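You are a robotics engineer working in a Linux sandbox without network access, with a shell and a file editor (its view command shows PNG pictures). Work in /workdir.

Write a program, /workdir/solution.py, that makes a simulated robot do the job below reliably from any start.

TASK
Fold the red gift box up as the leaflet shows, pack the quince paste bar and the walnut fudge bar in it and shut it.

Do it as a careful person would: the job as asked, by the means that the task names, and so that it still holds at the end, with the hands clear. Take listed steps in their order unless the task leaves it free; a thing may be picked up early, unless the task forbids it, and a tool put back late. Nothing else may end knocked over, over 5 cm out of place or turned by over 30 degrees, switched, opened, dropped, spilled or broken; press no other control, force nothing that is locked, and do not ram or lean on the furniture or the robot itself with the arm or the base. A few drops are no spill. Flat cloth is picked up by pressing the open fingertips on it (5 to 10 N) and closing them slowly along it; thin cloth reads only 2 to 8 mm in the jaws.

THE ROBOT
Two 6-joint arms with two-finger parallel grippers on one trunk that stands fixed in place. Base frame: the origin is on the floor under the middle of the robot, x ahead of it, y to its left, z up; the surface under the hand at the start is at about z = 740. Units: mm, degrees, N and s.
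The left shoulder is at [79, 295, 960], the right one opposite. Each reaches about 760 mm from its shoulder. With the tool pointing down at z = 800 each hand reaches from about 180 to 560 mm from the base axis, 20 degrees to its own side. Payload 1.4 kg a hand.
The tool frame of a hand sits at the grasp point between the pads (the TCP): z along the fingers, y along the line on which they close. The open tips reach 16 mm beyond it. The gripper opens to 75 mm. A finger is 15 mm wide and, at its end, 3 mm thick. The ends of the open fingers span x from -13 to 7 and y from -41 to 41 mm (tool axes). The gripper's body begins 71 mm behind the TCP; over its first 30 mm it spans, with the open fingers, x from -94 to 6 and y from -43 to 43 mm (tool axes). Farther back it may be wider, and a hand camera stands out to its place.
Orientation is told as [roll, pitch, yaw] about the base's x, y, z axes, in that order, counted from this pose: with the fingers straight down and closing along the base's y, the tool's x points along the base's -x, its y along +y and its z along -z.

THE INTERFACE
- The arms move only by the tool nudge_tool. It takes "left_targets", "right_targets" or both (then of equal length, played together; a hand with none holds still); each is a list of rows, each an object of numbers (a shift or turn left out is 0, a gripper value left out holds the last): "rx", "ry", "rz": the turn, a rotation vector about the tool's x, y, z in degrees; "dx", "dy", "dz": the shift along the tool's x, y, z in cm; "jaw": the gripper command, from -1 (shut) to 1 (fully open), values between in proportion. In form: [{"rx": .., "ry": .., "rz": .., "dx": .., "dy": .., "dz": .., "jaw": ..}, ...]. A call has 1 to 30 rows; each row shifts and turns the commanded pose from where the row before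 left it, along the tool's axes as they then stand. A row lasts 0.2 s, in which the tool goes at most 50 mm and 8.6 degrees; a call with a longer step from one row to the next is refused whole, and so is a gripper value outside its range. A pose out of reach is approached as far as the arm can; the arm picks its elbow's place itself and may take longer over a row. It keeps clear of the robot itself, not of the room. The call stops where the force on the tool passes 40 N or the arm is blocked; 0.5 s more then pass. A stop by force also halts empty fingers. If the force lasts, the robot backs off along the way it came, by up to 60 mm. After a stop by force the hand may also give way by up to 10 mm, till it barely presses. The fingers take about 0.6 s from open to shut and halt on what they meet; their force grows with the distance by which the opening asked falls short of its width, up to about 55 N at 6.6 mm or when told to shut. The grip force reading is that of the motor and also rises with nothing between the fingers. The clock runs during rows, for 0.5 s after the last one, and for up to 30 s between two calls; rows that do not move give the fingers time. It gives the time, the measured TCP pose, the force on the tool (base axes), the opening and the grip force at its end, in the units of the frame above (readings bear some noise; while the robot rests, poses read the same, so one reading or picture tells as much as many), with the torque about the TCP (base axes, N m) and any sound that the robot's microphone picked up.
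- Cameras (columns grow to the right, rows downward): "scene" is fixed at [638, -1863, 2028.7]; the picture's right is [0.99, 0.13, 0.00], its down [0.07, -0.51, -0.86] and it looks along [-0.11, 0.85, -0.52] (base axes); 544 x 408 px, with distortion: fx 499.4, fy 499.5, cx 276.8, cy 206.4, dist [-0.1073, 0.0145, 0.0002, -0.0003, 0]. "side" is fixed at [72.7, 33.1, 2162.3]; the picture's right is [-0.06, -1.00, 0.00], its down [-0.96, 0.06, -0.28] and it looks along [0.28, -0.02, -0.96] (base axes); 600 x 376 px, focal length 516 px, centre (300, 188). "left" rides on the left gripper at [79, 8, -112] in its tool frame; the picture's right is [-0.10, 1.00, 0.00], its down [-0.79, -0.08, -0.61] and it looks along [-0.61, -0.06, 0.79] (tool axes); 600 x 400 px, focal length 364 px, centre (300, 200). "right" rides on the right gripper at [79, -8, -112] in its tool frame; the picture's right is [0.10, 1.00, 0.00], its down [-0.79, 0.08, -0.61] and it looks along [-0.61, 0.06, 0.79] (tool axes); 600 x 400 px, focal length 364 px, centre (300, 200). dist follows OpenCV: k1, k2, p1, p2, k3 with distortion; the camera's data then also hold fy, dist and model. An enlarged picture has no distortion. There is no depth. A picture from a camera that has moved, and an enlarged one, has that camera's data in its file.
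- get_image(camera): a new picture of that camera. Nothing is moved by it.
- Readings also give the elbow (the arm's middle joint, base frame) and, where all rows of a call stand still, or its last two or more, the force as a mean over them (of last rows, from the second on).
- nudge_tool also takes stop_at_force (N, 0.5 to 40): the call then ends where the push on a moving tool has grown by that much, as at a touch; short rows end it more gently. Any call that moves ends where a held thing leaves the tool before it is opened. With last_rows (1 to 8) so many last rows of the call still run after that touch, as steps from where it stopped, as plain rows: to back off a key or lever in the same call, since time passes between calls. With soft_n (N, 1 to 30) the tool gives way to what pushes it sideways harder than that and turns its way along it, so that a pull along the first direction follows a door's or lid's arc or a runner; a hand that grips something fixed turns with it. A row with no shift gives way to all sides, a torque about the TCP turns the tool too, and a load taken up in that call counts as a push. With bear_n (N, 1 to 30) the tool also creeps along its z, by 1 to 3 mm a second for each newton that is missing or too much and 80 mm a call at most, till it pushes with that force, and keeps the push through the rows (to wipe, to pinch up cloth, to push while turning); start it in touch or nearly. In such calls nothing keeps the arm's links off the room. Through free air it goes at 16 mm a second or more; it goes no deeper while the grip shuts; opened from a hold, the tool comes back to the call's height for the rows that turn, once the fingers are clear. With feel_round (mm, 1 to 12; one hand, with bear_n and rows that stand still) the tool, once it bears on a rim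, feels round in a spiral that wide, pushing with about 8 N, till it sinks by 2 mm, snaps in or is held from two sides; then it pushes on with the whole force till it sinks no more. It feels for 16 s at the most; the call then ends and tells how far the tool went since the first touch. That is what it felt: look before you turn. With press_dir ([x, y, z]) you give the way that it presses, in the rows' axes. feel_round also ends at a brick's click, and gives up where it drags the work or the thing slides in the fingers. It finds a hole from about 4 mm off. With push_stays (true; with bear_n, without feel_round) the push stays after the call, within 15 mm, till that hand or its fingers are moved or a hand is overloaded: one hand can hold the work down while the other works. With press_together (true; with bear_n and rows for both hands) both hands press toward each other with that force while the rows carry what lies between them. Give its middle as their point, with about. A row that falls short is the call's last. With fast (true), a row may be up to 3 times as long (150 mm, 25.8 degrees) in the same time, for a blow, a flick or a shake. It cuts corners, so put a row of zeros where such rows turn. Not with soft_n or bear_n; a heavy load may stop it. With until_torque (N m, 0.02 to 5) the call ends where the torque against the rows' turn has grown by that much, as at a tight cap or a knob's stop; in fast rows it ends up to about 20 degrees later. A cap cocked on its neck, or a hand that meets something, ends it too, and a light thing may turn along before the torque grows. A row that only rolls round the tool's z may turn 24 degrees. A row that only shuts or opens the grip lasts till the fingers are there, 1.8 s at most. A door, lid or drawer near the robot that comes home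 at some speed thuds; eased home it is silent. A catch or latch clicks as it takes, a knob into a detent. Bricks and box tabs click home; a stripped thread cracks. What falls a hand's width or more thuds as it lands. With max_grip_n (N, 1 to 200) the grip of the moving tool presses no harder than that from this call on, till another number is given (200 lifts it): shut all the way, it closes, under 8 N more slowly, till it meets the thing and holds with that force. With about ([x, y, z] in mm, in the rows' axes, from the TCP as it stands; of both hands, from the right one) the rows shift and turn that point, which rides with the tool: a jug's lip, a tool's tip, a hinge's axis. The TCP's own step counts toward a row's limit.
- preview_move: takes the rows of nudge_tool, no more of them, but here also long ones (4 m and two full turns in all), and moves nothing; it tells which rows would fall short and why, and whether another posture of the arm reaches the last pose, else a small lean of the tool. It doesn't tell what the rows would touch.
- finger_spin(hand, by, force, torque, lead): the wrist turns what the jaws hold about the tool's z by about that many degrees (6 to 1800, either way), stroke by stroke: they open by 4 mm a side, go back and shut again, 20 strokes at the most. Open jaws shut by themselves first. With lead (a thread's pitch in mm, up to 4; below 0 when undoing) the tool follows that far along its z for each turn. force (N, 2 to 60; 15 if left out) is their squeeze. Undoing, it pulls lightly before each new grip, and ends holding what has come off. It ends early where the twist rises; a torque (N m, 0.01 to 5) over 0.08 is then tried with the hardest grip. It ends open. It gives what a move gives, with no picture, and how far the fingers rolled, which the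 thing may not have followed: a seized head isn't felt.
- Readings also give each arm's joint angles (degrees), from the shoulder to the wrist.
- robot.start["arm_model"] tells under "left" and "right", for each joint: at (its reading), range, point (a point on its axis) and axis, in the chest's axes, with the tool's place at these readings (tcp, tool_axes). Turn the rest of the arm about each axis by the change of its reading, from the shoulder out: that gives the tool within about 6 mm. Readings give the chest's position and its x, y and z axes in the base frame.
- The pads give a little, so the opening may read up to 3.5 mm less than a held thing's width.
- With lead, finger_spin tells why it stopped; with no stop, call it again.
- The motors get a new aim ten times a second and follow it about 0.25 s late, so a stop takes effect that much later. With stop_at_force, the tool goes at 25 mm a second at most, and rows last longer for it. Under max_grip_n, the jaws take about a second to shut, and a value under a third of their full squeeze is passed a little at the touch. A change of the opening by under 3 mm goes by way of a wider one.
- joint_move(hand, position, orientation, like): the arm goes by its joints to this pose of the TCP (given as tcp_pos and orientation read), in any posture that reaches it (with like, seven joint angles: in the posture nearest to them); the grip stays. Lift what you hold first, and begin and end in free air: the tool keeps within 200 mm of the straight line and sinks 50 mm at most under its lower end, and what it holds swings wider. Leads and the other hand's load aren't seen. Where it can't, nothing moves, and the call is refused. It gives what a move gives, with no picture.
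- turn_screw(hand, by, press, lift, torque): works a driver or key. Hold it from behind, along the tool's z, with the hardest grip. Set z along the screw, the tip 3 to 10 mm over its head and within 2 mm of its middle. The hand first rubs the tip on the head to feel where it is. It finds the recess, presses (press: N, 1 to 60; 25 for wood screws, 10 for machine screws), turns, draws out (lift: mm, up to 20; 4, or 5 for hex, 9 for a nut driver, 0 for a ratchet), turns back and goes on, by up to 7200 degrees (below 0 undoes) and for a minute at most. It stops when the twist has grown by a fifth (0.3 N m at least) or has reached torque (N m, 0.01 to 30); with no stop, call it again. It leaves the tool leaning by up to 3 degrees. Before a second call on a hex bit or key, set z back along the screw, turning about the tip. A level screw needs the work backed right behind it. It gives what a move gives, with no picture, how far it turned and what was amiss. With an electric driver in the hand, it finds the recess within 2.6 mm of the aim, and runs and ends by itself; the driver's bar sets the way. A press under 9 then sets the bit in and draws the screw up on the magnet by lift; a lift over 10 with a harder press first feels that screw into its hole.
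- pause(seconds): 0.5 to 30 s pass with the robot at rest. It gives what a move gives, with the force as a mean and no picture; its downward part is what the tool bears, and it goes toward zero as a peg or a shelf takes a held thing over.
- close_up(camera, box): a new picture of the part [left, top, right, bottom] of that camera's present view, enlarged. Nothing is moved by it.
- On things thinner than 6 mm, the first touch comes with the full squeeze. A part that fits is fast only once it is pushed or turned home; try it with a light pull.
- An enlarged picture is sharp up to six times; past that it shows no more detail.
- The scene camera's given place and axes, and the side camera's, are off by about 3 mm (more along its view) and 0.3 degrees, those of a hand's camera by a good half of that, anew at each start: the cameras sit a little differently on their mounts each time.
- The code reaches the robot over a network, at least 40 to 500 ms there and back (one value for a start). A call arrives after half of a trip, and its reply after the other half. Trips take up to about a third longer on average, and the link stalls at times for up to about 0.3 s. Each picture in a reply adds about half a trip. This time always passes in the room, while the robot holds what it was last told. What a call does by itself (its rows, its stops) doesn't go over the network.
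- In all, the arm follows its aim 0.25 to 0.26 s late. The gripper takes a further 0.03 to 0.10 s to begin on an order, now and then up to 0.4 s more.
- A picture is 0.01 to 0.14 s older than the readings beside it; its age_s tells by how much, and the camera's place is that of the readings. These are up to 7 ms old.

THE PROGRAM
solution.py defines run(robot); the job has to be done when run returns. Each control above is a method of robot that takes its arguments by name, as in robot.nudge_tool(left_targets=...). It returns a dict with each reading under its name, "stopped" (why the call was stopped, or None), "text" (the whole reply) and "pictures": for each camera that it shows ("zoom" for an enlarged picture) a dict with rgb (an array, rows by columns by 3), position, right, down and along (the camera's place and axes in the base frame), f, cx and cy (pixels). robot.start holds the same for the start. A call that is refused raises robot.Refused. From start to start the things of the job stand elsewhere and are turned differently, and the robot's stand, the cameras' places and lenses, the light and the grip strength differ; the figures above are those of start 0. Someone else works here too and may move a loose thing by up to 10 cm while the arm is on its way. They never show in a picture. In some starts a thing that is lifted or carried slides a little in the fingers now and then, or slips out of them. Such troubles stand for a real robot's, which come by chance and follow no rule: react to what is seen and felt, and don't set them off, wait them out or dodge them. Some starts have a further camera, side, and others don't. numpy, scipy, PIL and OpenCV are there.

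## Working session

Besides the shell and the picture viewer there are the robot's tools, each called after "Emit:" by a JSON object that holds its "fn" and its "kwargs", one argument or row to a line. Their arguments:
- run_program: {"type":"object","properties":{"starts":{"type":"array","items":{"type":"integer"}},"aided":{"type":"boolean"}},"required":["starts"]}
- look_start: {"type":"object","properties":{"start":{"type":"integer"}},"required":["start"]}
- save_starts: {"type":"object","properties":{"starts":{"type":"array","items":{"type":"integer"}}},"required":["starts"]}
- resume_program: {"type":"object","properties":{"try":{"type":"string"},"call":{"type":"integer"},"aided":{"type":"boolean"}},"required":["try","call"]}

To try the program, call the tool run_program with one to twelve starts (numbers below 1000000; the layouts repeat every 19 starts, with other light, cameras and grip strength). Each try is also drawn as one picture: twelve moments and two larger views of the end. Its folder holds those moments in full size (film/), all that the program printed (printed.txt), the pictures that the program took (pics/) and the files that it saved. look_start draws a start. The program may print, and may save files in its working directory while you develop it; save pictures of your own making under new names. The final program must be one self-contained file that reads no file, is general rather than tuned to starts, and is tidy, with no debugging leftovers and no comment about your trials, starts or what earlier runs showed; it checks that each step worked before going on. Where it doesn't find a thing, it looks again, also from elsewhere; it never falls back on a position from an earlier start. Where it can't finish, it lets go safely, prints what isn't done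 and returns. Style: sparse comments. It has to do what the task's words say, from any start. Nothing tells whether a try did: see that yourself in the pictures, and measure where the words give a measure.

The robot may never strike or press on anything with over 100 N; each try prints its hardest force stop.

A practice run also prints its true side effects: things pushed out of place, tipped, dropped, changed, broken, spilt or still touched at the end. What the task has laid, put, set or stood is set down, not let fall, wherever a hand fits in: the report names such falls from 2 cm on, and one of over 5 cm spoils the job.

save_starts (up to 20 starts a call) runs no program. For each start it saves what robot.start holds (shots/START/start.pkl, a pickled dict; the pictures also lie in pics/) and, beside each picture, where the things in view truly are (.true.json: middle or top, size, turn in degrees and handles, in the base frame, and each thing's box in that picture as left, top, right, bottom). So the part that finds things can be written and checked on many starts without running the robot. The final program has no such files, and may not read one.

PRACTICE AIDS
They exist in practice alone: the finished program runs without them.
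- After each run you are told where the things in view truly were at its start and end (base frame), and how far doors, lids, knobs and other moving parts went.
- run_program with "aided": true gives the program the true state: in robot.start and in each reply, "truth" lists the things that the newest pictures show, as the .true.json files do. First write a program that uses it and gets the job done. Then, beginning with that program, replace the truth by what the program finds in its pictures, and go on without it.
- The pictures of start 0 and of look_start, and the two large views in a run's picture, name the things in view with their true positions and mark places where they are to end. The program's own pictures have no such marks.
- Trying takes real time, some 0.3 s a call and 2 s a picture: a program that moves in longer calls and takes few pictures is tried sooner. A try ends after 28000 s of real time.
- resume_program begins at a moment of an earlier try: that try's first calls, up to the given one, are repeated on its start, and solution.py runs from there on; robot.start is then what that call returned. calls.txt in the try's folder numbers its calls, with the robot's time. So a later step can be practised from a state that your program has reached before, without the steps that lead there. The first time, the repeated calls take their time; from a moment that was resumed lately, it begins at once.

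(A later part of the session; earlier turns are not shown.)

```bash
cd /workdir && cat mk.sh && cat dryall.sh && wc -l dev/{log,kin,boxm,vis,arm,plan,job,job2,job3,exp,e30}.py && ls runs | tail -20
```

```text
# mk.sh eN START [RUN MARK]
python3 - "$@" <<'P'
import sys,glob,base64,zlib,pickle
a=sys.argv[1:]; st=''
if len(a)>2:
    f=glob.glob(f'runs/{int(a[2]):03d}_start{a[1]}/mark_{a[3]}.pkl')[0]; b=open(f,'rb').read(); st=base64.b64encode(zlib.compress(b)).decode(); print('resume',f.split('/')[1],'call',pickle.loads(b)['n'])
open('solution.py','w').write(f'STATE={st!r}\n'+''.join(open(f'dev/{n}.py').read() for n in ('log','kin','boxm','vis','arm','plan','job','job2','job3','exp',a[0])))
P
python3 dev/dry.py $(($2 % 19)) 2>&1 | uniq | tail -${TAIL:-30}
export OMP_NUM_THREADS=1 OPENBLAS_NUM_THREADS=1
echo ${@:-$(seq 0 18)} | tr ' ' '\n' | xargs -P2 -I{} sh -c 'echo "s{} $(python3 dev/dry.py {} 2>&1 | uniq | tail -4 | cut -c1-170)"'
   13 dev/log.py
   83 dev/kin.py
   83 dev/boxm.py
  302 dev/vis.py
  394 dev/arm.py
   45 dev/plan.py
  464 dev/job.py
  170 dev/job2.py
  249 dev/job3.py
  121 dev/exp.py
    2 dev/e30.py
 1926 total
085_start28
085_start30
085_start32
085_start34
085_start56
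086_start22
087_start22
088_start22
089_start22
090_start41
090_start42
090_start47
090_start48
090_start49
090_start50
090_start54
090_start55
091_start47
092_start47
093_start49
```

```bash
cd /workdir && cat dev/job.py
```

```text
PAD = vec(7, -37.5, 16.5)
TOE = vec(7, 3, 16.5)
END = vec(7, 0, 16.5)
GRIP_HEIGHT = 7
BARS = 'quince paste bar', 'walnut fudge bar'
LID = ['back', 'lid', 'tuck']


def opening(width):
    return width / 37.5 - 1


def cos_sin(angle):
    return np.cos(np.radians(angle)), np.sin(np.radians(angle))


def pitch_of(step):
    return np.degrees(np.arcsin(-step.R[2, 0]))


def backed(grip):
    return grip.but(grip.R @ vec(10, 0, -80))


def letter(side):
    return 'R' if side > 0 else 'L'


class Job:
    def __init__(self, robot):
        self.rig = Rig(robot)
        self.arms = self.rig.arms
        self.box, self.bars, self.views, self.pinned = None, {}, [], 0
        self.overbend, self.clicks = dict(back=149, front=144), {1: 0, -1: 0}

    def stages(self):
        """What has to be done, how to tell that it is, the action, and the creases that this may change."""
        def folded(name, angle):
            return lambda: self.box[name] > angle

        def sides(stage, order):
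            return [stage(side, 'right' if side > 0 else 'left', letter(side)) for side in order]

        def ears(side, word, n):
            return ('fold the %s ears in' % word, lambda: not self.open_ears(side), partial(self.fold_ears, side),
                    ['front', 'back', 'fear' + n, 'bear' + n])

        def outer(side, word, n):
            return 'raise the %s outer wall' % word, folded('outer' + n, 25), partial(self.raise_side, side), ['front', 'back', 'outer' + n]

        def inner(side, word, n):
            return ('lock the %s inner wall' % word, lambda: self.box['outer' + n] > 80 and self.clicks[side] >= 2,
                    partial(self.lock_side, side), ['front', 'back', 'outer' + n, 'inner' + n])

        def wing(side, word, n):
            return 'bend the %s wing' % word, folded('wing' + n, 84), partial(self.fold_wing, side), LID + ['wing' + n]
        return [
            *(('clear the %s away' % name, partial(self.is_clear, name), partial(self.clear_away, name), []) for name in BARS),
            ('lay the blank ready', lambda: remaining(self.box, self.first_place) < 45 and self.box['x'] > 388, self.place_blank, []),
            ('raise the back wall', folded('back', 81), self.raise_back, ['back', 'front', 'lid', 'bearL', 'bearR']),
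            ('raise the front wall', folded('front', 81), self.raise_front, ['back', 'front', 'lid', 'fearL', 'fearR']),
            ('turn the box', lambda: remaining(self.box, self.second_place) < 35, self.turn_box, ['back', 'front', 'lid']),
            *sides(ears, (1, -1)), *sides(outer, [-1]), *sides(inner, [-1]), *sides(outer, [1]), *sides(inner, [1]),
            ('let go of the base', lambda: not self.pinned, self.unpin, LID),
            *(('pack the ' + name, partial(self.is_packed, level), partial(self.pack, name, level), LID) for level, name in enumerate(BARS)),
            *sides(wing, (-1, 1)),
            ('bend the tuck', folded('tuck', 45), self.bend_tuck, LID),
            ('shut the lid', lambda: self.slope() > 85, self.shut, LID)]

    def work(self):
        stages = self.stages()
        try:
            self.prepare()
            while stages:
                self.achieve(*stages[0])
                del stages[0]
            print('The box is folded, packed and shut.')
        except Failed as why:
            self.retreat()
            print('Stopped: %s. Not done: %s.' % (why, '; '.join(stage[0] for stage in stages)))

    def achieve(self, task, done, act, creases):
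        """Repeats an action and looks at its result until that result is right."""
        for _ in range(10):
            if done():
                return
            try:
                act()
            except Failed as why:
                print('Starting over:', why)
                self.retreat()
            self.see(creases)
        if not done():
            raise Failed('could not ' + task)

    def retreat(self):
        """Lets go and draws both hands back and up."""
        self.pinned = 0
        for arm in self.arms:
            here = arm.step().but(push=(0, 0, 0), jaw=min(1, opening(arm.width + 16)) if arm.width > 1.5 else -1)
            out = here.but(-70 * here.R[:, 2] * (here.at[2] < TABLE + 240))
            for step in here, out, out.but(max(0, TABLE + 240 - out.at[2]) * UP):
                with suppress(Failed):
                    self.rig.move({arm: [step]}, 100, max_grip_n=200)

    # Looking

    def prepare(self):
        for arm in self.arms:
            self.rig.jump(arm, vec(330, 300 * arm.sign, 930), DOWN)
        self.find_blank([View(picture) for picture in self.rig.robot.start['pictures'].values()])
        self.survey()
        self.find_bars()
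        self.set_places()

    def sweep(self):
        """Yields the hands' pictures from one place after another along the table."""
        for y, x in product((330, 170), (410, 330, 480, 295, 370)):
            with suppress(Failed):
                self.rig.swing({arm: Step(vec(x, y * arm.sign, 1005), hand(180, (x - 330) / 9), jaw=1) for arm in self.arms}, rest=2)
                yield [self.rig.look(arm) for arm in self.arms]

    def find_blank(self, views):
        for views in chain([views], (views + [self.rig.overview()] for views in self.sweep())):
            self.box, score = search_blank(views)
            if score > 0.38:
                return
        raise Failed('the blank is not to be seen')

    def survey(self):
        """Calibrates both arms on pictures of the flat blank, which also gives its place."""
        for _ in range(3):
            sights = []
            for arm in self.arms:
                for *wrist, distance in SURVEY:
                    with suppress(Failed):
                        self.rig.swing({arm: survey_step(arm, self.box.at(0, 20), wrist, distance)}, rest=3)
                        view = self.rig.look(arm)
                        if pose := sight(view, self.box):
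                            sights.append((view, pose))
                self.rig.swing({arm: arm.parked()})
            if all(sum(view.arm is arm for view, _ in sights) >= 4 for arm in self.arms):
                self.box, misses = calibrate(sights, self.box)
                if misses.max() < 5:
                    return
            self.find_blank(next(self.sweep(), []) + [self.rig.overview()])
        raise Failed('the blank cannot be measured')

    def find_bars(self):
        found = []
        for views in self.sweep():
            for bar in (bar for view in views for bar in search_bars(view, view.p, 400)):
                if all(np.linalg.norm(bar.t - other.t) > 110 for other in found):
                    found.append(bar)
            if len(found) >= 2:
                self.bars = dict(zip(BARS, sorted(found[:2], key=lambda bar: -bar['shade'])))
                return
        raise Failed('the bars are not to be seen')

    def see_bar(self, arm, name):
        """Looks for a bar where it was; if it is gone, searches the table. Returns how far it has moved."""
        before, others = self.bars[name], [bar for other, bar in self.bars.items() if other != name]
        for views, span in chain([([self.rig.look(arm)], 110)], ((views, 600) for views in self.search_views(arm, before))):
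            for bar in (bar for view in views for bar in search_bars(view, before.t, span)):
                boxed = self.box['front'] > 60 and (np.abs(self.box.local(bar.t)[:2]) < (100, 65)).all()
                if not boxed and all(np.linalg.norm(bar.t - other.t) > 45 for other in others):
                    self.bars[name] = bar.but(yaw=before['yaw'] + wrapped(2 * (bar['yaw'] - before['yaw'])) / 2)
                    return remaining(self.bars[name], before) + 100 * (span > 110)
        raise Failed('the %s is not to be seen' % name)

    def search_views(self, arm, bar):
        with suppress(Failed):
            self.rig.move({arm: [arm.step().but(60 * UP)]})
            self.rig.swing({arm: arm.eye_on(bar.t, 360)}, rest=2)
            yield [self.rig.look(arm)]
        yield from self.sweep()

    def eyes(self, azimuth):
        """Takes the free hands to where they see the box, and takes their pictures."""
        if self.pinned:
            arm = self.side_frame(self.pinned)[1]
            goals = {arm: arm.peer(self.box.at(self.pinned * 50, 0, 45), 350, 112 * arm.sign, 15)}
        else:
            at = self.box.at(0, 20, 70) if self.box['back'] > 60 else self.box.at(0, 50)
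            goals = {arm: arm.peer(np.clip(at, (400, -90, 0), (500, 90, 900)), 450, azimuth * arm.sign, 20) for arm in self.arms}
        self.rig.swing(goals, rest=2)
        return [self.rig.look(arm) for arm in goals]

    def see(self, creases):
        """Finds the box's place and folds anew; the named creases may have any angle."""
        for azimuth in 120, 120, 132, 110, 120:
            try:
                self.views = self.eyes(azimuth)
            except Failed:
                self.retreat()
                continue
            fit = follow_box(self.views, self.box, creases)
            if fit.share < 0.55 and not self.pinned:
                fit = follow_box(self.views, hunt_box(self.views, self.box), list(dict.fromkeys(creases + ['front'] + LID)))
            self.seen(fit, creases)
            if fit.share >= 0.55 and remaining(fit.box, self.box) < (14 if self.pinned else 60):
                # One picture alone gives the place less well than it was known.
                self.box = slid(fit.box, self.box, 0.5 if self.pinned else 0)
                return
            if fit.share > 0.4 and not self.pinned:
                self.box = fit.box
            self.unpin()
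        raise Failed('the box cannot be made out')

    def glance(self, *arms):
        """Makes sure, just before a touch, that the box still lies where it was seen."""
        fit = Fit([self.rig.look(arm) for arm in arms], self.box)
        box, score = climb(lambda box: fit.score(box, False), self.box, 24, 2, 0.5)
        self.glanced(fit, box, score)
        if remaining(box, self.box) > 22 and score - fit.score(self.box, False) > 8000:
            raise Failed('the box has moved')

    def expect(self, **folds):
        self.box = self.box.but(**folds)

    # Holding the card down

    def hold(self, arm, step, force, glance=True):
        """Presses the closed fingers on the card."""
        self.rig.move({arm: [step.but(12 * UP, jaw=-1)]}, 100)
        if glance:
            self.glance(arm)
        self.rig.move({arm: [step.but(speed=35), step.but(-3 * UP, push=-force * UP)]}, 100)

    def unhold(self, arm, height):
        step = arm.step().but(push=(0, 0, 0))
        self.rig.move({arm: [step.but(4 * UP), step.but(-step.R[:, 2] * height, speed=160)]})

    # Making room

    def set_places(self):
        """The table is known only where the blank lay; the two working places keep within that."""
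        reach = OUTLINE @ self.box.R[0] + self.box['x']
        self.near, self.far = reach.min() + 35, max(reach.max() + 15, 642)
        self.side = 1 if self.box.R[1, 1] > 0 else -1
        self.first_place = Box(np.clip(425, self.near + 60, self.far - 235), -30 * self.side, -90 + 80 * self.side)
        self.second_place = Box(max(430, self.near + 50), 0, -90)
        self.swept = self.sweep_area()

    def sweep_area(self):
        """Points of the table that the blank and the fingers will pass over."""
        places = [self.box]
        while len(places) < 4 and remaining(places[-1], self.first_place) > 45:
            places.append(plan_slide(self.arms, places[-1], self.first_place, self.near, self.far)[1] or self.first_place)
        places.append(self.first_place)
        rim = [OUTLINE @ b.R.T + b.t for a, z in zip(places, places[1:]) for s in np.linspace(0, 1, 9) for b in [slid(a, z, s)]]
        turning = [b.at(u, v) for s in np.linspace(0, 1, 9) for b in [slid(self.first_place, self.second_place, s)]
                   for u in range(-225, 226, 25) for v in (-55, 55)]
        hands = [self.first_place.at(u, v) for u in (-40, 0, 40) for v in range(-240, 341, 20)]
        hands += [self.second_place.at(u, v) for u in range(-320, 321, 20) for v in (-30, 0, 30)]
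        return np.vstack(rim + [turning, hands])[:, :2]

    def room(self, bar):
        local = (self.swept - bar.t[:2]) @ bar.R[:2, :2]
        return np.linalg.norm(np.maximum(np.abs(local) - (45, 26), 0), axis=1).min()

    def is_clear(self, name):
        return self.room(self.bars[name]) > 22

    def clear_away(self, name):
        """Sets a bar down farther out on its own side."""
        arm, grip = self.pick(name)
        spots = [Box(x, arm.sign * y, arm.sign * np.degrees(np.arctan2(y - 300, x - 60)))
                 for x in range(int(max(self.near + 50, 330)), 520, 30) for y in range(380, 481, 20)]
        spots = [spot for spot in spots if all(np.linalg.norm(spot.t - self.bars[n].t) > 130 for n in BARS if n != name)]
        spots.sort(key=lambda spot: 0.05 * np.linalg.norm(spot.t - self.bars[name].t) - min(self.room(spot), 50))
        with self.carrying(arm, name, grip):
            for spot in spots:
                put = grip.but(at=spot.at(0, 0, GRIP_HEIGHT), R=hand(spot['yaw'] + 180, pitch_of(grip)))
                if arm.comfort([put, put.but(60 * UP)]) > 4:
                    break
            self.carry(arm, name, [grip.but(32 * UP, speed=80)])
            self.carry(arm, name, arm.level_way(put.but(32 * UP)))
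            self.set_down(arm, put)
        self.bars[name] = spot
        self.see_bar(arm, name)
        self.rig.swing({arm: arm.parked()})

    def place_blank(self):
        """Slides the blank along with a fingertip in each of two nooks."""
        box = self.box
        pair, end = plan_slide(self.arms, box, self.first_place, self.near, self.far)
        if pair is None:
            raise Failed('the blank cannot be reached')
        nooks, relief = dict(zip(self.arms, pair)), dict.fromkeys(self.arms, 0.0)

        def peg(arm, box, gap, w, push=(0, 0, 0), squeeze=0.0, speed=None):
            inward = arm.sign * unit(vec(*pair[1], 0) - vec(*pair[0], 0))
            p = box.at(*(vec(*nooks[arm], w) - inward * gap))
            return Step(p, arm.easy(p), push + squeeze * box.R @ inward, jaw=-1, speed=speed)
        self.rig.swing({arm: peg(arm, box, 3, 70) for arm in nooks})
        self.rig.move({arm: [peg(arm, box, 3, 16)] for arm in nooks})
        self.glance(*nooks)
        self.rig.move({arm: [peg(arm, box, 3, -2, -3 * UP), peg(arm, box, -5, -2, -3 * UP, 4.5, 20)] for arm in nooks}, 30)
        self.note('caged', *nooks)
        way = [slid(box, end, s) for s in np.linspace(0, 1, 3 + int(remaining(box, end) / 40))]
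        for last, box in zip(way, way[1:]):
            drag = {arm: 4.5 * move / (np.linalg.norm(move) + 2) for arm, nook in nooks.items() for move in [box.at(*nook) - last.at(*nook)]}
            # On the way out, friction draws a lagging fingertip harder onto the table; it is relieved till it catches up.
            for _ in range(5):
                self.rig.move({arm: [peg(arm, box, -5, -2, drag[arm] + (relief[arm] - 3) * UP, 2.5)] for arm in nooks}, 60)
                lags = {arm: arm.distance(arm.step().at) - arm.distance(arm.point()) for arm in nooks}
                self.note('slide %.1f %.1f' % tuple(relief.values()), *nooks)
                relief = {arm: np.clip(relief[arm] + (lags[arm] - 5) / 8, 0, 9) for arm in nooks}
                if max(lags.values()) < 12:
                    break
        self.rig.move({arm: [peg(arm, end, -5, -2, -3 * UP, 2.5), peg(arm, end, 0, 0, speed=20), peg(arm, end, 3, 10, speed=30),
                             peg(arm, end, 10, 80)] for arm in nooks}, 150)
        self.box = end

    # The front and the back wall

    def wall_frames(self):
        return (Frame(self.box, (self.side, 0), (0, s), (0, v)) for s, v in ((1, 0), (1, -54.1), (-1, 54.1)))

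    def covered(self, arm):
        """Whether card lies over the tip of the finger that works."""
        view, (p, R) = self.rig.look(arm), arm.pose()
        spots = [arm.tip + (-x, 2 * np.sign(arm.tip[1]), -z) for x in (0, 3) for z in (5, 7, 9)]
        self.keep('covered', [view], spots)
        return np.median(view.sample(view.red, view.project(p + spots @ R.T))) > 0.4 or DRY

    def catch_edge(self, arm, F, x, radius, pitch):
        """Gets a finger under the far edge of a row of flat panels.

        The first stroke drags the edge up by friction, which leaves a gap that the second one finds."""
        def at(inward, height, roll, push=(0, 0, 0), speed=None):
            return F((x, inward - radius, height), hand(180, pitch, -roll), push, 1, PAD, speed)

        def engage(roll):
            self.rig.move({arm: [at(-10, 14, roll), at(-10, -2, roll, (0, 0, -2), 25), at(2, -3, roll, (0, 5, -2), 20), at(3, -3, roll, (0, 7.5, -2))]},
                          80, rest=2)
            self.rig.move({arm: [at(3, -2, roll + 2, (0, 7.5, -0.5))]}, rest=0)
            self.note('engaged', arm)
        for _ in range(4):
            engage(10)
            self.rig.move({arm: [at(3, 9, 20, (0, 7.5, 0.5), 20), at(6, 28, 20, (0, 7.5, 0)), at(14, 48, 20, (0, 7, 0))]}, 50)
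            self.note('scoop up', arm)
            self.rig.move({arm: [at(4, 28, 14, (0, 3, 0), 60), at(-10, 26, 12, speed=40)]}, 100)
            self.note('scoop', arm)
            engage(12)
            self.rig.move({arm: [at(3, 4, 26, (0, 7, 0.5)), at(3, 9, 36, (0, 7, 1.5)), at(6, 20, 46, (0, 4, 1), 50), at(26, 35, 54, speed=60)]}, 30)
            self.note('under', arm)
            if self.covered(arm):
                return
            self.rig.move({arm: [at(-12, 30, 12)]}, 100)
        raise Failed('an edge of the blank could not be lifted')

    def push_wall(self, name, arm, holder, F, pitch, way):
        """Bends a wall far over with the closed fingers and keeps it there till the crease has set."""
        def bend(radius, angle, roll, normal=0, inward=0):
            return F.under(-20, radius, angle, hand(180, pitch, -roll), inward, normal, jaw=-1, tip=TOE)

        def reached():
            _, y, z = F.local(arm.point())
            return np.degrees(np.arctan2(z - CARD / 2, -y)) - 3
        if self.box[name] > 60:
            self.overbend[name] += max(3, 1.3 * (86 - self.box[name]))
        self.rig.move({arm: [bend(*point) for point in way] + [bend(54, 100, 45, 6), bend(55, 120, 44, 6.5), bend(55, 138, 44, 7, 1)]}, 70)
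        self.note('pushed %d' % reached(), arm)
        held, force = holder.step(), 7
        target = (self.overbend[name] + np.clip(reached(), 132, 142) + 10) / 2
        while force < 24 and reached() < target - 2:
            force += 2.5
            self.rig.move({arm: [bend(55, 148, 44, force, force / 6)], holder: [held.but(push=-10 * UP)]}, 30)
            self.note('pushed %d' % reached(), arm)
        self.rig.move({arm: [arm.step().but(push=arm.push * (1 - 3 / force))]})
        self.rig.pause(5)
        self.note('held %d' % reached(), arm)
        self.rig.move({arm: [bend(55, 138, 44, 5, 1)], holder: [held]}, 40)
        self.rig.move({arm: [bend(54, 120, 44, 3), bend(54, 100, 45, 1), bend(54, 76, 45).but(speed=20), bend(120, 45, 40)]}, 60)

    def raise_back(self):
        lid_arm, front_arm = self.arms[::self.side]
        base, _, back = self.wall_frames()
        whole = Frame(self.box, (self.side, 0), (0, -1), (0, -54.1))
        on_front, on_base = (base((-30, v, CARD), hand(180, 5, roll), jaw=-1, tip=TOE) for v, roll in ((-72, -35), (-15, -54)))
        pitch = max((5, 15, 25), key=lambda p: lid_arm.comfort(
            [back.under(-30, r, a, hand(180, p, -roll)) for r, a, roll in ((240, 0, 8), (255, 35, 48), (213, 95, 15))]) - 0.3 * p)

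        def curl(radius, angle, roll, inward=0, normal=0, jaw=1, pitch=pitch, F=back):
            return F.under(-30, radius, angle, hand(180, pitch, -roll), inward, normal, jaw=jaw, tip=(7, -18.75 * (jaw + 1), 16.5))
        beside = curl(120, 13, 63, pitch=10, jaw=-1)
        if self.box['back'] > 30:
            self.rig.swing({front_arm: on_base.but(70 * UP), lid_arm: curl(270, 15, 52, jaw=-1)})
            self.hold(front_arm, on_base, 20)
            self.rig.move({lid_arm: [beside]}, 150)
        else:
            self.rig.swing({front_arm: on_front.but(70 * UP), lid_arm: back((-30, -240, 60), hand(180, pitch, -8), jaw=1, tip=PAD)})
            self.hold(front_arm, on_front, 20)
            self.note('hold', front_arm)
            self.catch_edge(lid_arm, back, -30, 229.4, pitch)
            # With the front wall held down, lifting all the rest breaks that wall's crease in.
            self.rig.move({lid_arm: [curl(207, 15, 54, 1), curl(318, 26, 52, 0, 1, F=whole), curl(316, 48, 48, 0, 1.5, F=whole)]}, 110, rest=15)
            self.note('whole', lid_arm)
            self.rig.move({lid_arm: [curl(316, 30, 52, F=whole), curl(210, 22, 52)]}, 150)
            self.rig.move({front_arm: [on_front.but(2 * UP), on_front.but(12 * UP, speed=15), on_front.but(35 * UP), on_base.but(35 * UP)]}, 100)
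            self.expect(front=14)
            self.hold(front_arm, on_base, 20, glance=False)
            self.note('hold', front_arm)
            self.rig.move({lid_arm: [curl(210, 35, 52, 0, 1), curl(212, 50, 48, 0, 1.5), curl(213, 65, 38, 0, 2), curl(213, 80, 25, 0, 2),
                                     curl(213, 100, 12, 0, 2)]}, rest=8)
            self.note('curl top', lid_arm)
            self.rig.move({lid_arm: [curl(213, 80, 25), curl(213, 65, 37), curl(213, 50, 45), curl(218, 36, 48), curl(260, 30, 48),
                                     curl(240, 15, 52, jaw=-1), beside]}, 150)
            self.expect(back=42)
            self.note('curl off', lid_arm)
        self.push_wall('back', lid_arm, front_arm, back, 10, [(54, 28, 65), (53, 50, 62, 1), (53, 75, 52, 4)])
        self.expect(back=86, lid=-4, bearL=-10, bearR=-10)
        self.unhold(front_arm, 110)
        self.note('back off', lid_arm)
        self.rig.move({lid_arm: [back((-70, -110, 230), hand(180, 20, -25))]}, 200)

    def raise_front(self):
        lid_arm, front_arm = self.arms[::self.side]
        base, front, _ = self.wall_frames()
        press, upright = (base((-35, 25, CARD), hand(180, 28, roll), jaw=-1, tip=END) for roll in (-12, 3))
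        self.rig.swing({front_arm: front.under(-20, 130, 20, hand(180, 5, -45), jaw=-1, tip=TOE),
                        lid_arm: base((-100, 10, 260), hand(180, 40, 0), jaw=-1)})
        above = press.but(base.R @ vec(-22, -18, 88))
        self.rig.move({lid_arm: [above]}, 200)
        self.hold(lid_arm, press, 18)
        self.rig.move({lid_arm: [lid_arm.step().but(R=upright.R)]})
        self.note('hold', lid_arm)
        self.rig.move({front_arm: [front.under(-20, radius, angle, hand(180, 5, -52), jaw=-1, tip=TOE, speed=speed)
                                   for radius, angle, speed in ((90, 8, 70), (76, 4.5, 30), (55, 6, 18), (52, 16, 18))]})
        self.note('wedged', front_arm)
        self.push_wall('front', front_arm, lid_arm, front, 5, [(52, 25, 50, 2), (52, 48, 48, 5), (53, 75, 47, 6)])
        self.expect(front=86, back=78, fearL=-10, fearR=-10)
        self.rig.move({lid_arm: [lid_arm.step().but(R=press.R)]})
        self.rig.move({lid_arm: [press.but(4 * UP), above.but(speed=160), press.but(-230 * press.R[:, 2], speed=160)]})
        self.note('front off', front_arm)

    def turn_box(self):
        """Takes the box by its front wall and sets it before the robot, the lid on the far side."""
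        box, goal = self.box, self.second_place
        side = 1 if wrapped(box['yaw'] - goal['yaw']) > 0 else -1
        arm, other = self.arms[::side]

        def grip(box, height=48, **more):
            return Frame(box, (side, 0))((-45, -57, height), hand(180, 15, 0), **more)
        self.rig.swing({arm: grip(box, 200, jaw=0.5).but(box.R @ vec(-40 * side, -15, 0)), other: other.parked()})
        self.rig.move({arm: [grip(box, 110), grip(box, speed=80), grip(box, jaw=-1)]}, 200, rest=3)
        self.note('gripped', arm)
        if not 1 < arm.width < 6:
            raise Failed('the front wall is not in the fingers')
        self.rig.move({arm: [grip(slid(box, goal, s), 50) for s in np.linspace(0, 1, 7)] + [grip(goal)]}, 100)
        self.box = slid(box, goal, 1)
        self.note('turned', arm)
        self.rig.move({arm: [grip(goal, jaw=0.3), grip(goal, 130)]}, 150)

    def bring_back(self):
        """Sets the box before the robot again if it has strayed."""
        if remaining(self.box, self.second_place) > 50:
            self.unpin()
            self.turn_box()
            self.see(['back', 'front', 'lid'])
```

```bash
cd /workdir && cat dev/job2.py dev/job3.py
```

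```text
    # The ears and the side walls

    def side_frame(self, side):
        """The frame on a side wall's crease, its second axis inward; the arm on that side and the other one."""
        return Frame(self.box, (0, 1), (-side, 0), (side * 88.3, 0)), *self.arms[::-side]

    def pin(self, side):
        """Holds the base down with the other arm, for the work on this side."""
        if self.pinned == side:
            return
        if self.pinned:
            self.unpin()
            self.see(['front', 'back'])
        self.bring_back()
        W, arm, other = self.side_frame(side)
        press = W((-13, 123, CARD), hand(180, 27, 12), jaw=-1, tip=END)
        self.rig.swing({arm: W((-30, -70, 170), hand(180, 25, -35), jaw=-1), other: press.but(-170 * press.R[:, 2] + 20 * UP)})
        self.rig.move({other: [press.but(-60 * press.R[:, 2])]}, 200)
        self.hold(other, press, 16)
        self.note('pin', other)
        self.pinned = side

    def unpin(self):
        if self.pinned:
            self.unhold(self.side_frame(self.pinned)[2], 170)
        self.pinned = 0

    def open_ears(self, side):
        return [(name, s) for name, s in (('bear' + letter(side), 1), ('fear' + letter(side), -1)) if self.box[name] < 76]

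    def fold_ears(self, side):
        self.pin(side)
        W, arm, _ = self.side_frame(side)
        for name, s in self.open_ears(side):
            def on(angle, force=0.0, speed=None):
                pitch = np.clip(16 + angle / 4.5, 16, 42) if s > 0 else np.clip(14 + angle / 3, 0, 14)
                E, t = self.box.but(**{name: angle}).panels[name]
                p = E @ vec(side * (121.5 - 1.5 * s), s * 72, -5) + t
                p[2] = TABLE + 18 + np.clip(angle, 0, 100) / (20 - 7 * s)
                return Step(p, W((0, 0, 0), hand(180, pitch, -48)).R, force * E[:, 2], -1, speed=speed)

            def back(step, by):
                return step.but(W.R @ vec(0, -0.75, 0.65) * by)
            first = on(min(self.box[name], 0)).but(W.R @ vec(s * (25 if s > 0 else 38), 0, 0))
            self.rig.swing({arm: back(first, 90)})
            self.rig.move({arm: [first]}, 80)
            self.rig.move({arm: [on(0, 1.5), on(25, 2.5), on(50, 3.5), on(75, 3.5), on(100, 3.5), on(125, 3.5), on(146 + 6 * s, 3.3 + 0.6 * s)]}, 55)
            self.rig.pause(5)
            self.note(name, arm)
            self.rig.move({arm: [on(115, 1.5), on(88, 0, 30), on(68, 0, 40), back(on(60), 90)]}, 120)
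            self.expect(**{name: 90})
            self.note(name + ' off', arm)

    def square_up(self, side):
        """Pushes the back and the front wall upright, till the ears stand on the base."""
        W, arm, _ = self.side_frame(side)

        def behind(v, out=0, force=0, speed=None):
            return W((v, 14 - out, 31 + 0.4 * out), hand(180, 25, -68), (-force, 0, 0), jaw=-1, tip=END, speed=speed)

        def before(v, up=0, speed=None):
            return W((v, 25 - up * 0.6, 55 + up), hand(180, 10, -30), jaw=-1, tip=(-14, 0, 8), speed=speed)
        if self.box['back'] < 82:
            self.rig.swing({arm: behind(70, 160)})
            self.rig.move({arm: [behind(98, 60), behind(98), behind(75, 0, 1, 60), behind(61, 0, 2.5, 60)]}, 150, rest=5)
            self.note('back held', arm)
            self.rig.move({arm: [behind(72, speed=25), behind(85), behind(85, 60), behind(40, 120), before(-30, 130)]}, 150)
            self.expect(back=85)
            self.note('back up', arm)
        if self.box['front'] < 82:
            self.rig.move({arm: [before(-60, 130), before(-95, 40), before(-95), before(-50, speed=60), before(-75, speed=20),
                                 before(-80, 60), before(-60, 130)]}, 150)
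            self.expect(front=85)
            self.note('front up', arm)

    def raise_side(self, side):
        self.pin(side)
        if not self.clicks[-side]:
            self.square_up(side)
        W, arm, _ = self.side_frame(side)

        def curl(radius, angle, roll, inward=0, normal=0, jaw=1):
            return W.under(-5, radius, angle, hand(180, 25, -roll), inward, normal, jaw=jaw, tip=(7, -18.75 * (jaw + 1), 16.5))
        self.rig.swing({arm: W((-5, -146, 70), hand(180, 25, -8), jaw=1, tip=PAD)})
        self.catch_edge(arm, W, -5, 135.4, 25)
        self.rig.move({arm: [curl(113, 30, 55, 0, 2), curl(113, 45, 52, 0, 2.5),
                             curl(114, 65, 48, 0, 2.5, 0.2), curl(114, 90, 40, 0, 2.5, -0.2)]}, 90, rest=15)
        self.note('side 90', arm)
        self.rig.move({arm: [curl(114, 65, 48, 0, 0, -0.2), curl(114, 45, 52, 0, 0, -0.2), curl(165, 35, 52, 0, 0, -0.2),
                             curl(200, 50, 40, 0, 0, -0.2)]}, 120)
        self.expect(**{'outer' + letter(side): 44, 'top' + letter(side): 8})
        self.note('side off', arm)

    def lock_side(self, side):
        """Each of the two tabs clicks as it goes home; a wall that isn't locked springs back."""
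        self.pin(side)
        n, self.rig.heard = letter(side), ''
        curled = self.box['top' + n] + self.box['inner' + n] > 65
        if curled and self.box['outer' + n] >= 75:
            self.seat_side(side)
            self.clicks[side] += 1 + self.rig.heard.count('click')
        elif curled or self.box['outer' + n] >= 25:
            if not self.clicks[-side] and min(self.box['front'], self.box['back']) < 79:
                self.square_up(side)
            self.roll_side(side, curled)
            self.clicks[side] = self.rig.heard.count('click')
        else:
            self.raise_side(side)

    def roll_side(self, side, curled):
        """Rolls the inner wall over the ears and presses its tabs into the base."""
        W, arm, other = self.side_frame(side)
        n, held = letter(side), other.step()

        def curl(radius, angle, roll, normal=0, width=0):
            return W.under(-5, radius, angle, hand(180, 25, -roll), 0, normal, jaw=opening(width), tip=(7, -width / 2, 16.5))

        def over(angle, roll, width, force):
            c, s = cos_sin(angle)
            at = vec(-5, 3.3, 67) + 46 * vec(0, s, c) + (1.3 + angle / 55) * vec(0, -c, s)
            return W(at, hand(180, 30, -roll), force * vec(0, c, -s), opening(width), (7, width / 2 + (3 if angle < 90 else 0), 16.5))

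        def pinch(width, height=26, down=0, v=-5):
            return W((v, 3.3, height), hand(180, 30, 0), (0, 0, -down), opening(width), END)
        if curled:
            start = max(self.box['outer' + n] - 20, 5)
            self.rig.swing({arm: curl(150, start + 15, 55, 0, 70)})
            self.rig.move({arm: [curl(100, start, 55, 0, 70), curl(48, start, 55, 0, 70), curl(48, 60, 55, 2, 66), curl(48, 88, 48, 3.5, 60)]}, 60)
            self.note('upright', arm)
            self.rig.move({arm: [curl(48, 88, 20, 3, 54), over(120, 0, 50, 3)]}, 60)
        else:
            self.rig.swing({arm: curl(200, 45, 48)})
            self.rig.move({arm: [curl(160, 28, 55), curl(112, 30, 55), curl(112, 60, 50, 1), curl(112, 88, 40, 2.5)]}, 120)
            self.note('roll 0', arm)
            self.rig.move({arm: [over(0, 36, 75, 2.5), over(20, 32, 75, 4.5), over(45, 24, 75, 5), over(70, 15, 75, 5), over(95, 5, 75, 5),
                                 over(115, 0, 75, 4.5)]}, 45)
            self.rig.move({arm: [over(125, 0, 64, 4.5)]}, 25)
        self.note('roll 125', arm)
        self.rig.move({arm: [over(140, 0, 50, 4.5), over(160, 0, 28, 4)], other: [held, held.but(push=-6 * UP)]}, 25)
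        self.note('roll 160', arm)
        self.rig.move({arm: [pinch(28), pinch(0)]}, 40, rest=4)
        self.note('home', arm)
        # If the tabs stub on the base, closing on the way up lifts them over it.
        for _ in range(3):
            if arm.width > 12:
                self.rig.move({arm: [pinch(28), pinch(28, 20), pinch(0, 34)]}, 40, rest=4)
                self.note('home again', arm)
        # In a light pinch the outer finger slips and the inner one drags the tabs down.
        for force in (17, 21, 24):
            if self.rig.heard.count('click') < 2:
                self.rig.move({arm: [pinch(14), pinch(14, 30)]}, 40)
                self.rig.move({arm: [pinch(0, 30)]}, rest=5, max_grip_n=5)
                self.note('light', arm)
                self.rig.move({arm: [pinch(0, 28, 8), pinch(0, 26, force)]}, 10, rest=2)
                self.note('down', arm)
                self.rig.move({arm: [pinch(0)]})
        self.rig.move({arm: [pinch(40), pinch(40, 110, v=-30)], other: [held, held]}, max_grip_n=200)
        folds = (90, 79, 100) if 'click' in self.rig.heard else (51, 54, 59)
        self.expect(**dict(zip(('outer' + n, 'top' + n, 'inner' + n), folds)))
        self.note('rolled', arm)

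    def seat_side(self, side):
        """Presses on the wall's top with the side of a finger till the tabs click."""
        W, arm, _ = self.side_frame(side)
        top = W((-22, 5, 68), hand(180, 30, -62), jaw=-1, tip=(5, -7, 4))
        self.rig.move({arm: [top.but(35 * UP, speed=200), top.but(8 * UP), top.but(-2 * UP, speed=35), top.but(-4 * UP, push=-17 * UP)]}, rest=3)
        self.note('seat', arm)
        self.rig.move({arm: [top.but(5 * UP), top.but(W.R @ vec(0, -30, 50))]})
        self.note('seated', arm)

    # The bars

    def grip_for(self, arm, bar):
        """A grip across the bar's width that the arm can take, or None."""
        for off, pitch, flip in product((0, 15, -15), (15, 25, 6, 35, 0, -7, -14), (0, 180)):
            step = Step(bar.at(0, 0, GRIP_HEIGHT), hand(bar['yaw'] + flip + off, pitch), jaw=1, tip=(0, 0, 16.5))
            if arm.comfort([step, step.but(60 * UP), backed(step)]) > 4:
                return step

    def coax(self, arm, name):
        """Turns a bar that lies badly for the fingers by pushing on one of its corners."""
        bar, ways = self.bars[name], []
        for u, v in product((-1, 1), (-1, 1)):
            way = [Step(p, hand(np.degrees(np.arctan2(*(arm.chain.points[0] - p)[1::-1])), np.clip((arm.distance(p) - 430) / 4.5, 0, 50)), jaw=-1)
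                   for across, w in ((58, 60), (58, 7), (-10, 7), (10, 70)) for p in [bar.at(32 * u, across * v, w)]]
            after = Box(*bar.at(0, -20 * v)[:2], bar['yaw'] - 50 * u * v)
            if arm.comfort(way) > 3:
                ways.append((self.grip_for(arm, after) is None, abs(arm.distance(after.t) - 400), way, after))
        if not ways:
            raise Failed('the %s is out of reach' % name)
        *_, way, self.bars[name] = min(ways, key=lambda option: option[:2])
        self.rig.swing({arm: way[0]})
        self.rig.move({arm: way[1:]}, 50)
        self.note('coaxed', arm)

    def pick(self, name):
        """Takes a bar across its width, once it has kept its place under the hand. Returns the arm and its grip."""
        for close in 5 * [True] + 3 * [False]:
            bar = self.bars[name]
            arm, other = self.arms[::1 if bar['y'] > 0 else -1]
            if abs(bar['y']) < 150:
                self.rig.swing({other: other.parked()})
            grip = self.grip_for(arm, bar)
            self.rig.swing({arm: backed(grip) if grip and close else arm.eye_on(bar.t, 300)}, rest=2)
            if self.see_bar(arm, name) > 70:
                continue
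            bar, grip = self.bars[name], self.grip_for(arm, self.bars[name])
            if not grip:
                self.coax(arm, name)
                continue
            if np.linalg.norm(logm(arm.step().R.T @ grip.R)) > 0.5:
                self.rig.swing({arm: backed(grip)})
            self.rig.move({arm: [grip.but(43 * UP), grip.but(25 * UP)]})
            self.rig.settle([arm], 2, 1)
            self.note('over bar', arm)
            if not close or self.see_bar(arm, name) < 20:
                grip = grip.but(self.bars[name].t - bar.t)
                self.rig.move({arm: [grip.but(20 * UP), grip.but(5 * UP), grip.but(speed=25)]}, 50, trimmed=True)
                self.rig.move({arm: [grip.but(jaw=-1)]}, rest=8, trimmed=True, max_grip_n=25)
                self.note('gripped', arm)
                if not self.holds(arm):
                    raise Failed('the %s is not in the fingers' % name)
                return arm, grip.but(jaw=-1)
            self.rig.move({arm: [arm.step().but(50 * UP)]})
        raise Failed('the %s cannot be taken' % name)

    @staticmethod
    def holds(arm):
        return 45 < arm.width < 58

    def carry(self, arm, name, steps, speed=120, **options):
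        self.rig.move({arm: steps}, speed, **options)
        if not self.holds(arm):
            self.bars[name] = self.bars[name].but(x=arm.point()[0], y=arm.point()[1])
            raise Failed('the %s has slipped from the fingers' % name)

    @contextmanager
    def carrying(self, arm, name, grip):
        """If something goes wrong on the way, the bar is put back where it came from."""
        try:
            yield
        except Failed:
            if self.holds(arm):
                here = arm.step()
                self.carry(arm, name, [here.but((TABLE + 115 - here.at[2]) * UP)])
                self.carry(arm, name, arm.level_way(grip.but(108 * UP)))
                self.set_down(arm, grip)
            raise

    def set_down(self, arm, put):
        self.rig.move({arm: [put.but(12 * UP), put.but(speed=30)]}, rest=2)
        self.note('down', arm)
        free = put.but(jaw=1)
        self.rig.move({arm: [free, free, free.but(15 * UP, speed=40), backed(free)]}, rest=2, max_grip_n=200)

    def is_packed(self, level):
        return count_bars(self.views, self.box) > level

    def pack(self, name, level):
        """The hand leans to the front, so that its wrist passes the open lid."""
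        self.bring_back()
        arm, grip = self.pick(name)
        with self.carrying(arm, name, grip):
            W, _, other = self.side_frame(-arm.sign)
            lean, depth = np.clip(13 + 0.6 * self.slope(), 8, 16), CARD + GRIP_HEIGHT + 6 + 19 * level

            def over(height, out=0):
                v = (65 - min(height, 65)) * np.tan(np.radians(lean)) + 1 - out / 10
                return W((v, 88.3 - out, height), hand(270, pitch_of(grip), lean), tip=grip.tip)
            low = 48 if -W.local(grip.at)[1] > 130 else 115
            self.carry(arm, name, [grip.but(30 * UP, speed=80), grip.but((low - GRIP_HEIGHT) * UP)])
            self.carry(arm, name, arm.level_way(over(65, 240).but((low - 65) * UP)), 150)
            self.carry(arm, name, [over(112, 190), over(112), over(90)])
            self.rig.settle([arm], 2, 1)
            self.note('over box', arm)
            if abs(grip.at[1]) >= 150:
                self.glance(other)
            self.carry(arm, name, [over(65), over(depth + 12), over(depth).but(speed=30)], 70, rest=2, trimmed=True)
            self.note('down', arm)
            if np.linalg.norm(arm.point() - over(depth).at) > 16:
                raise Failed('the %s does not go in' % name)
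        self.rig.move({arm: [over(depth).but(jaw=opening(58))]}, rest=2, trimmed=True, max_grip_n=200)
        self.bars[name] = self.box
        self.rig.move({arm: [over(depth + 15).but(speed=40), over(65), over(112), over(150, 150).but(W.R @ vec(-25, 0, 0))]}, trimmed=True)
        self.note('packed', arm)

    # The lid

    def on_tuck(self, side, slope, lean, width=0, push=(0, 0, 0), back=0):
        """The pinch on the tuck, whose crease lies `slope` degrees ahead of upright; the hand leans to the front."""
        W = self.side_frame(side)[0]
        a, b = np.radians([slope, lean])
        step = W((57 - 105 * np.sin(a) - 17 * np.sin(b), 63, 66 + 105 * np.cos(a) + 17 * np.cos(b)), hand(270, 40, lean),
                 push, opening(width), END)
        return step.but(-back * step.R[:, 2])

    def slope(self):
        return self.box['back'] + self.box['lid'] - 90

    def hold_lid(self, side):
        self.bring_back()
        arm, slope = self.side_frame(side)[1], self.slope()
        lean = max(8, slope + self.box['tuck'])
        self.rig.swing({arm: self.on_tuck(side, slope, lean + 6, 70, back=75)})
        self.rig.move({arm: [self.on_tuck(side, slope, lean, 70), self.on_tuck(side, slope, lean)]}, rest=3)
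        self.note('tuck gripped', arm)
        if not 1 < arm.width < 6:
            raise Failed('the tuck is not in the fingers')
        self.rig.move({arm: [self.on_tuck(side, -7, 6, 0, (0, 0, -9))]}, 40)
        self.expect(back=87, lid=-4)
        self.note('lid held', arm)

    def release_lid(self, side, slope, lean):
        arm = self.side_frame(side)[1]
        self.rig.move({arm: [self.on_tuck(side, slope, lean)]}, 60)
        self.rig.move({arm: [self.on_tuck(side, slope, lean, 25)]}, rest=2)
        self.rig.move({arm: [self.on_tuck(side, slope, lean, 25, back=75)]})
        self.note('lid free', arm)

    def fold_wing(self, side):
        """One hand holds the lid by its tuck while the other gathers the wing against the lid."""
        self.hold_lid(-side)
        W, arm, other = self.side_frame(side)
        name, held = 'wing' + letter(side), other.step()
        E, t = self.box.panels['lid']
        F = W.moved(W.local(E @ vec(side * 76.6, 184, CARD / 2) + t))

        def around(angle, width, force=0.0, radius=45, speed=None):
            c, s = cos_sin(angle)
            R = hand(102 - angle / 26, -45, min(0, (angle - 120) / 8))
            return F(vec(1.3 * c - radius * s, -1.3 * s - radius * c, 0), R, force * vec(-c, s, 0), opening(width),
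                     (7, -width / 2 - (3 if angle < 90 else 0), 16.5), speed)
        self.rig.swing({arm: around(0, 0, radius=100).but(F.R @ vec(-40, 0, 40))})
        self.rig.move({arm: [around(-12, 0, radius=90), around(-22, 0, radius=50)]}, 120)
        self.note('behind', arm)
        for part in (((-8, 40, 1), (8, 75, 2.5), (30, 75, 3.5), (55, 75, 3.5), (80, 75, 3.5), (100, 75, 3.5)), ((120, 66, 3.5), (140, 44, 2), (155, 22, 0))):
            steps = [around(*step) for step in part]
            self.rig.move({arm: steps, other: [held.but(push=held.push - 0.7 * step.push) for step in steps]}, 40)
            self.note('wing %d' % part[-1][0], arm)
        self.rig.pause(5)
        self.note('held', arm, other)
        self.rig.move({arm: [around(150, 50), around(125, 72), around(95, 75), around(60, 75, radius=70, speed=80),
                             around(60, 0, radius=130, speed=120)]}, 40)
        self.release_lid(-side, -7, 8)
        self.expect(**{name: 91})

    def bend_tuck(self, side=-1):
        self.hold_lid(side)
        arm = self.side_frame(side)[1]
        self.rig.move({arm: [self.on_tuck(side, slope, lean, 0, (1.5, 0, -6)) for slope, lean in ((-12, 25), (-16, 50), (-19, 70), (-20, 88))]}, 100)
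        self.note('tuck', arm)
        self.rig.pause(4)
        self.release_lid(side, -2, 58)
        self.expect(tuck=58)

    def shut(self, side=-1):
        """Sets the fingers astride the lid and the tuck, carries the tuck in behind the front wall and presses the lid home."""
        if self.slope() < 62:
            if self.box['tuck'] < 40:
                return self.bend_tuck()
            self.bring_back()
        W, arm, other = self.side_frame(side)
        first, bent = self.slope(), self.box['tuck']

        def section(slope):
            """The tuck's crease, the way from there down the lid, and the lid's outward normal."""
            c, s = cos_sin(slope)
            return vec(np.interp(slope, (0, 25), (61, 54)) - 105.1 * s, 80, 66 + 105.1 * c), vec(s, 0, -c), vec(c, 0, s)

        def rear(at, lean, width, push):
            return W(at, hand(270, 40, lean), push, opening(width), (7, -width / 2, 16.5))

        def astride(slope, tuck, radius, down=0.0, force=0.0):
            lean = np.interp(slope, (-6, 4, 14, 28, 45, 58, 67), (8, 1, 2, 14, 28, 39, 44))
            crease, _, normal = section(slope)
            _, along, out = section(slope + tuck)
            across = section(lean)[2]
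            front = crease - radius * along + CARD / 2 * out
            width = ((crease - front) @ normal + CARD / 2) / (normal @ across) + np.clip((130 - slope - tuck) * 0.7, 0, 24)
            return rear(front + width * across, lean, width, -down * UP - force * normal)

        def on_lid(slope, lean, force, width=75):
            crease, along, normal = section(slope)
            return rear(crease + 30 * along + CARD / 2 * normal, lean, width, -force * normal)

        def check_tuck(slope, least):
            view = self.rig.look(other)
            fit = follow_box([view], self.box.but(back=88, lid=slope + 2, tuck=least + 15), ['lid', 'tuck'])
            self.keep('tuck', [view], ['lid', 'tuck']); self.seen(fit, ['lid', 'tuck'])
            if fit.share > 0.5 and fit.box['tuck'] < least:
                raise Failed('the tuck has slipped')
        if first < 62:
            start = astride(first, bent - 3, 46)
            gather = [astride(min(first + ahead, max(first, 45)), max(bent, tuck), radius, down) for ahead, tuck, radius, down in (
                (0, 0, 46, 0), (3, 70, 45, 0.5), (8, 82, 44, 1), (11, 98, 42, 2), (16, 114, 39, 4), (21, 122, 38, 4))]
            self.rig.swing({arm: start.but(W.R @ vec(-20, -40, 50))})
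            self.rig.move({arm: [start.but(25 * UP, speed=120)] + gather[:4]}, 60)
            self.note('astride', arm)
            self.rig.move({arm: gather[4:]}, 60)
            self.note('gathered', arm)
            check_tuck(min(first + 21, max(first, 45)), 100)
            self.rig.move({arm: [astride(slope, 122, 38, down, force) for slope, down, force in (
                (28, 2, 1.5), (45, 1.5, 2.5), (58, 1.5, 3), (67, 1.5, 3)) if slope > min(first + 21, max(first, 45))]}, 80)
            self.note('in', arm)
            self.rig.move({arm: [on_lid(68, 24, 3, 44), on_lid(70, 10, 3, 58), on_lid(78, 8, 4)]}, 80)
            self.note('open', arm)
            check_tuck(78, 88)
        else:
            self.rig.swing({arm: on_lid(first, 8, 0).but(60 * UP)})
            self.rig.move({arm: [on_lid(first, 8, 2)]}, 50)
        home = on_lid(90, 8, 10)
        self.rig.move({arm: [home.but(push=home.push + W.R @ vec(-2, 0, 0))]}, 14)
        self.note('close', arm)
        self.rig.pause(12)
        self.note('held', arm)
        self.rig.move({arm: [home.but(push=-3 * UP), home.but(15 * UP, push=(0, 0, 0), speed=12), home.but(70 * UP, push=(0, 0, 0))]})
        self.note('off', arm)
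        self.expect(back=89, lid=88, tuck=90)
```

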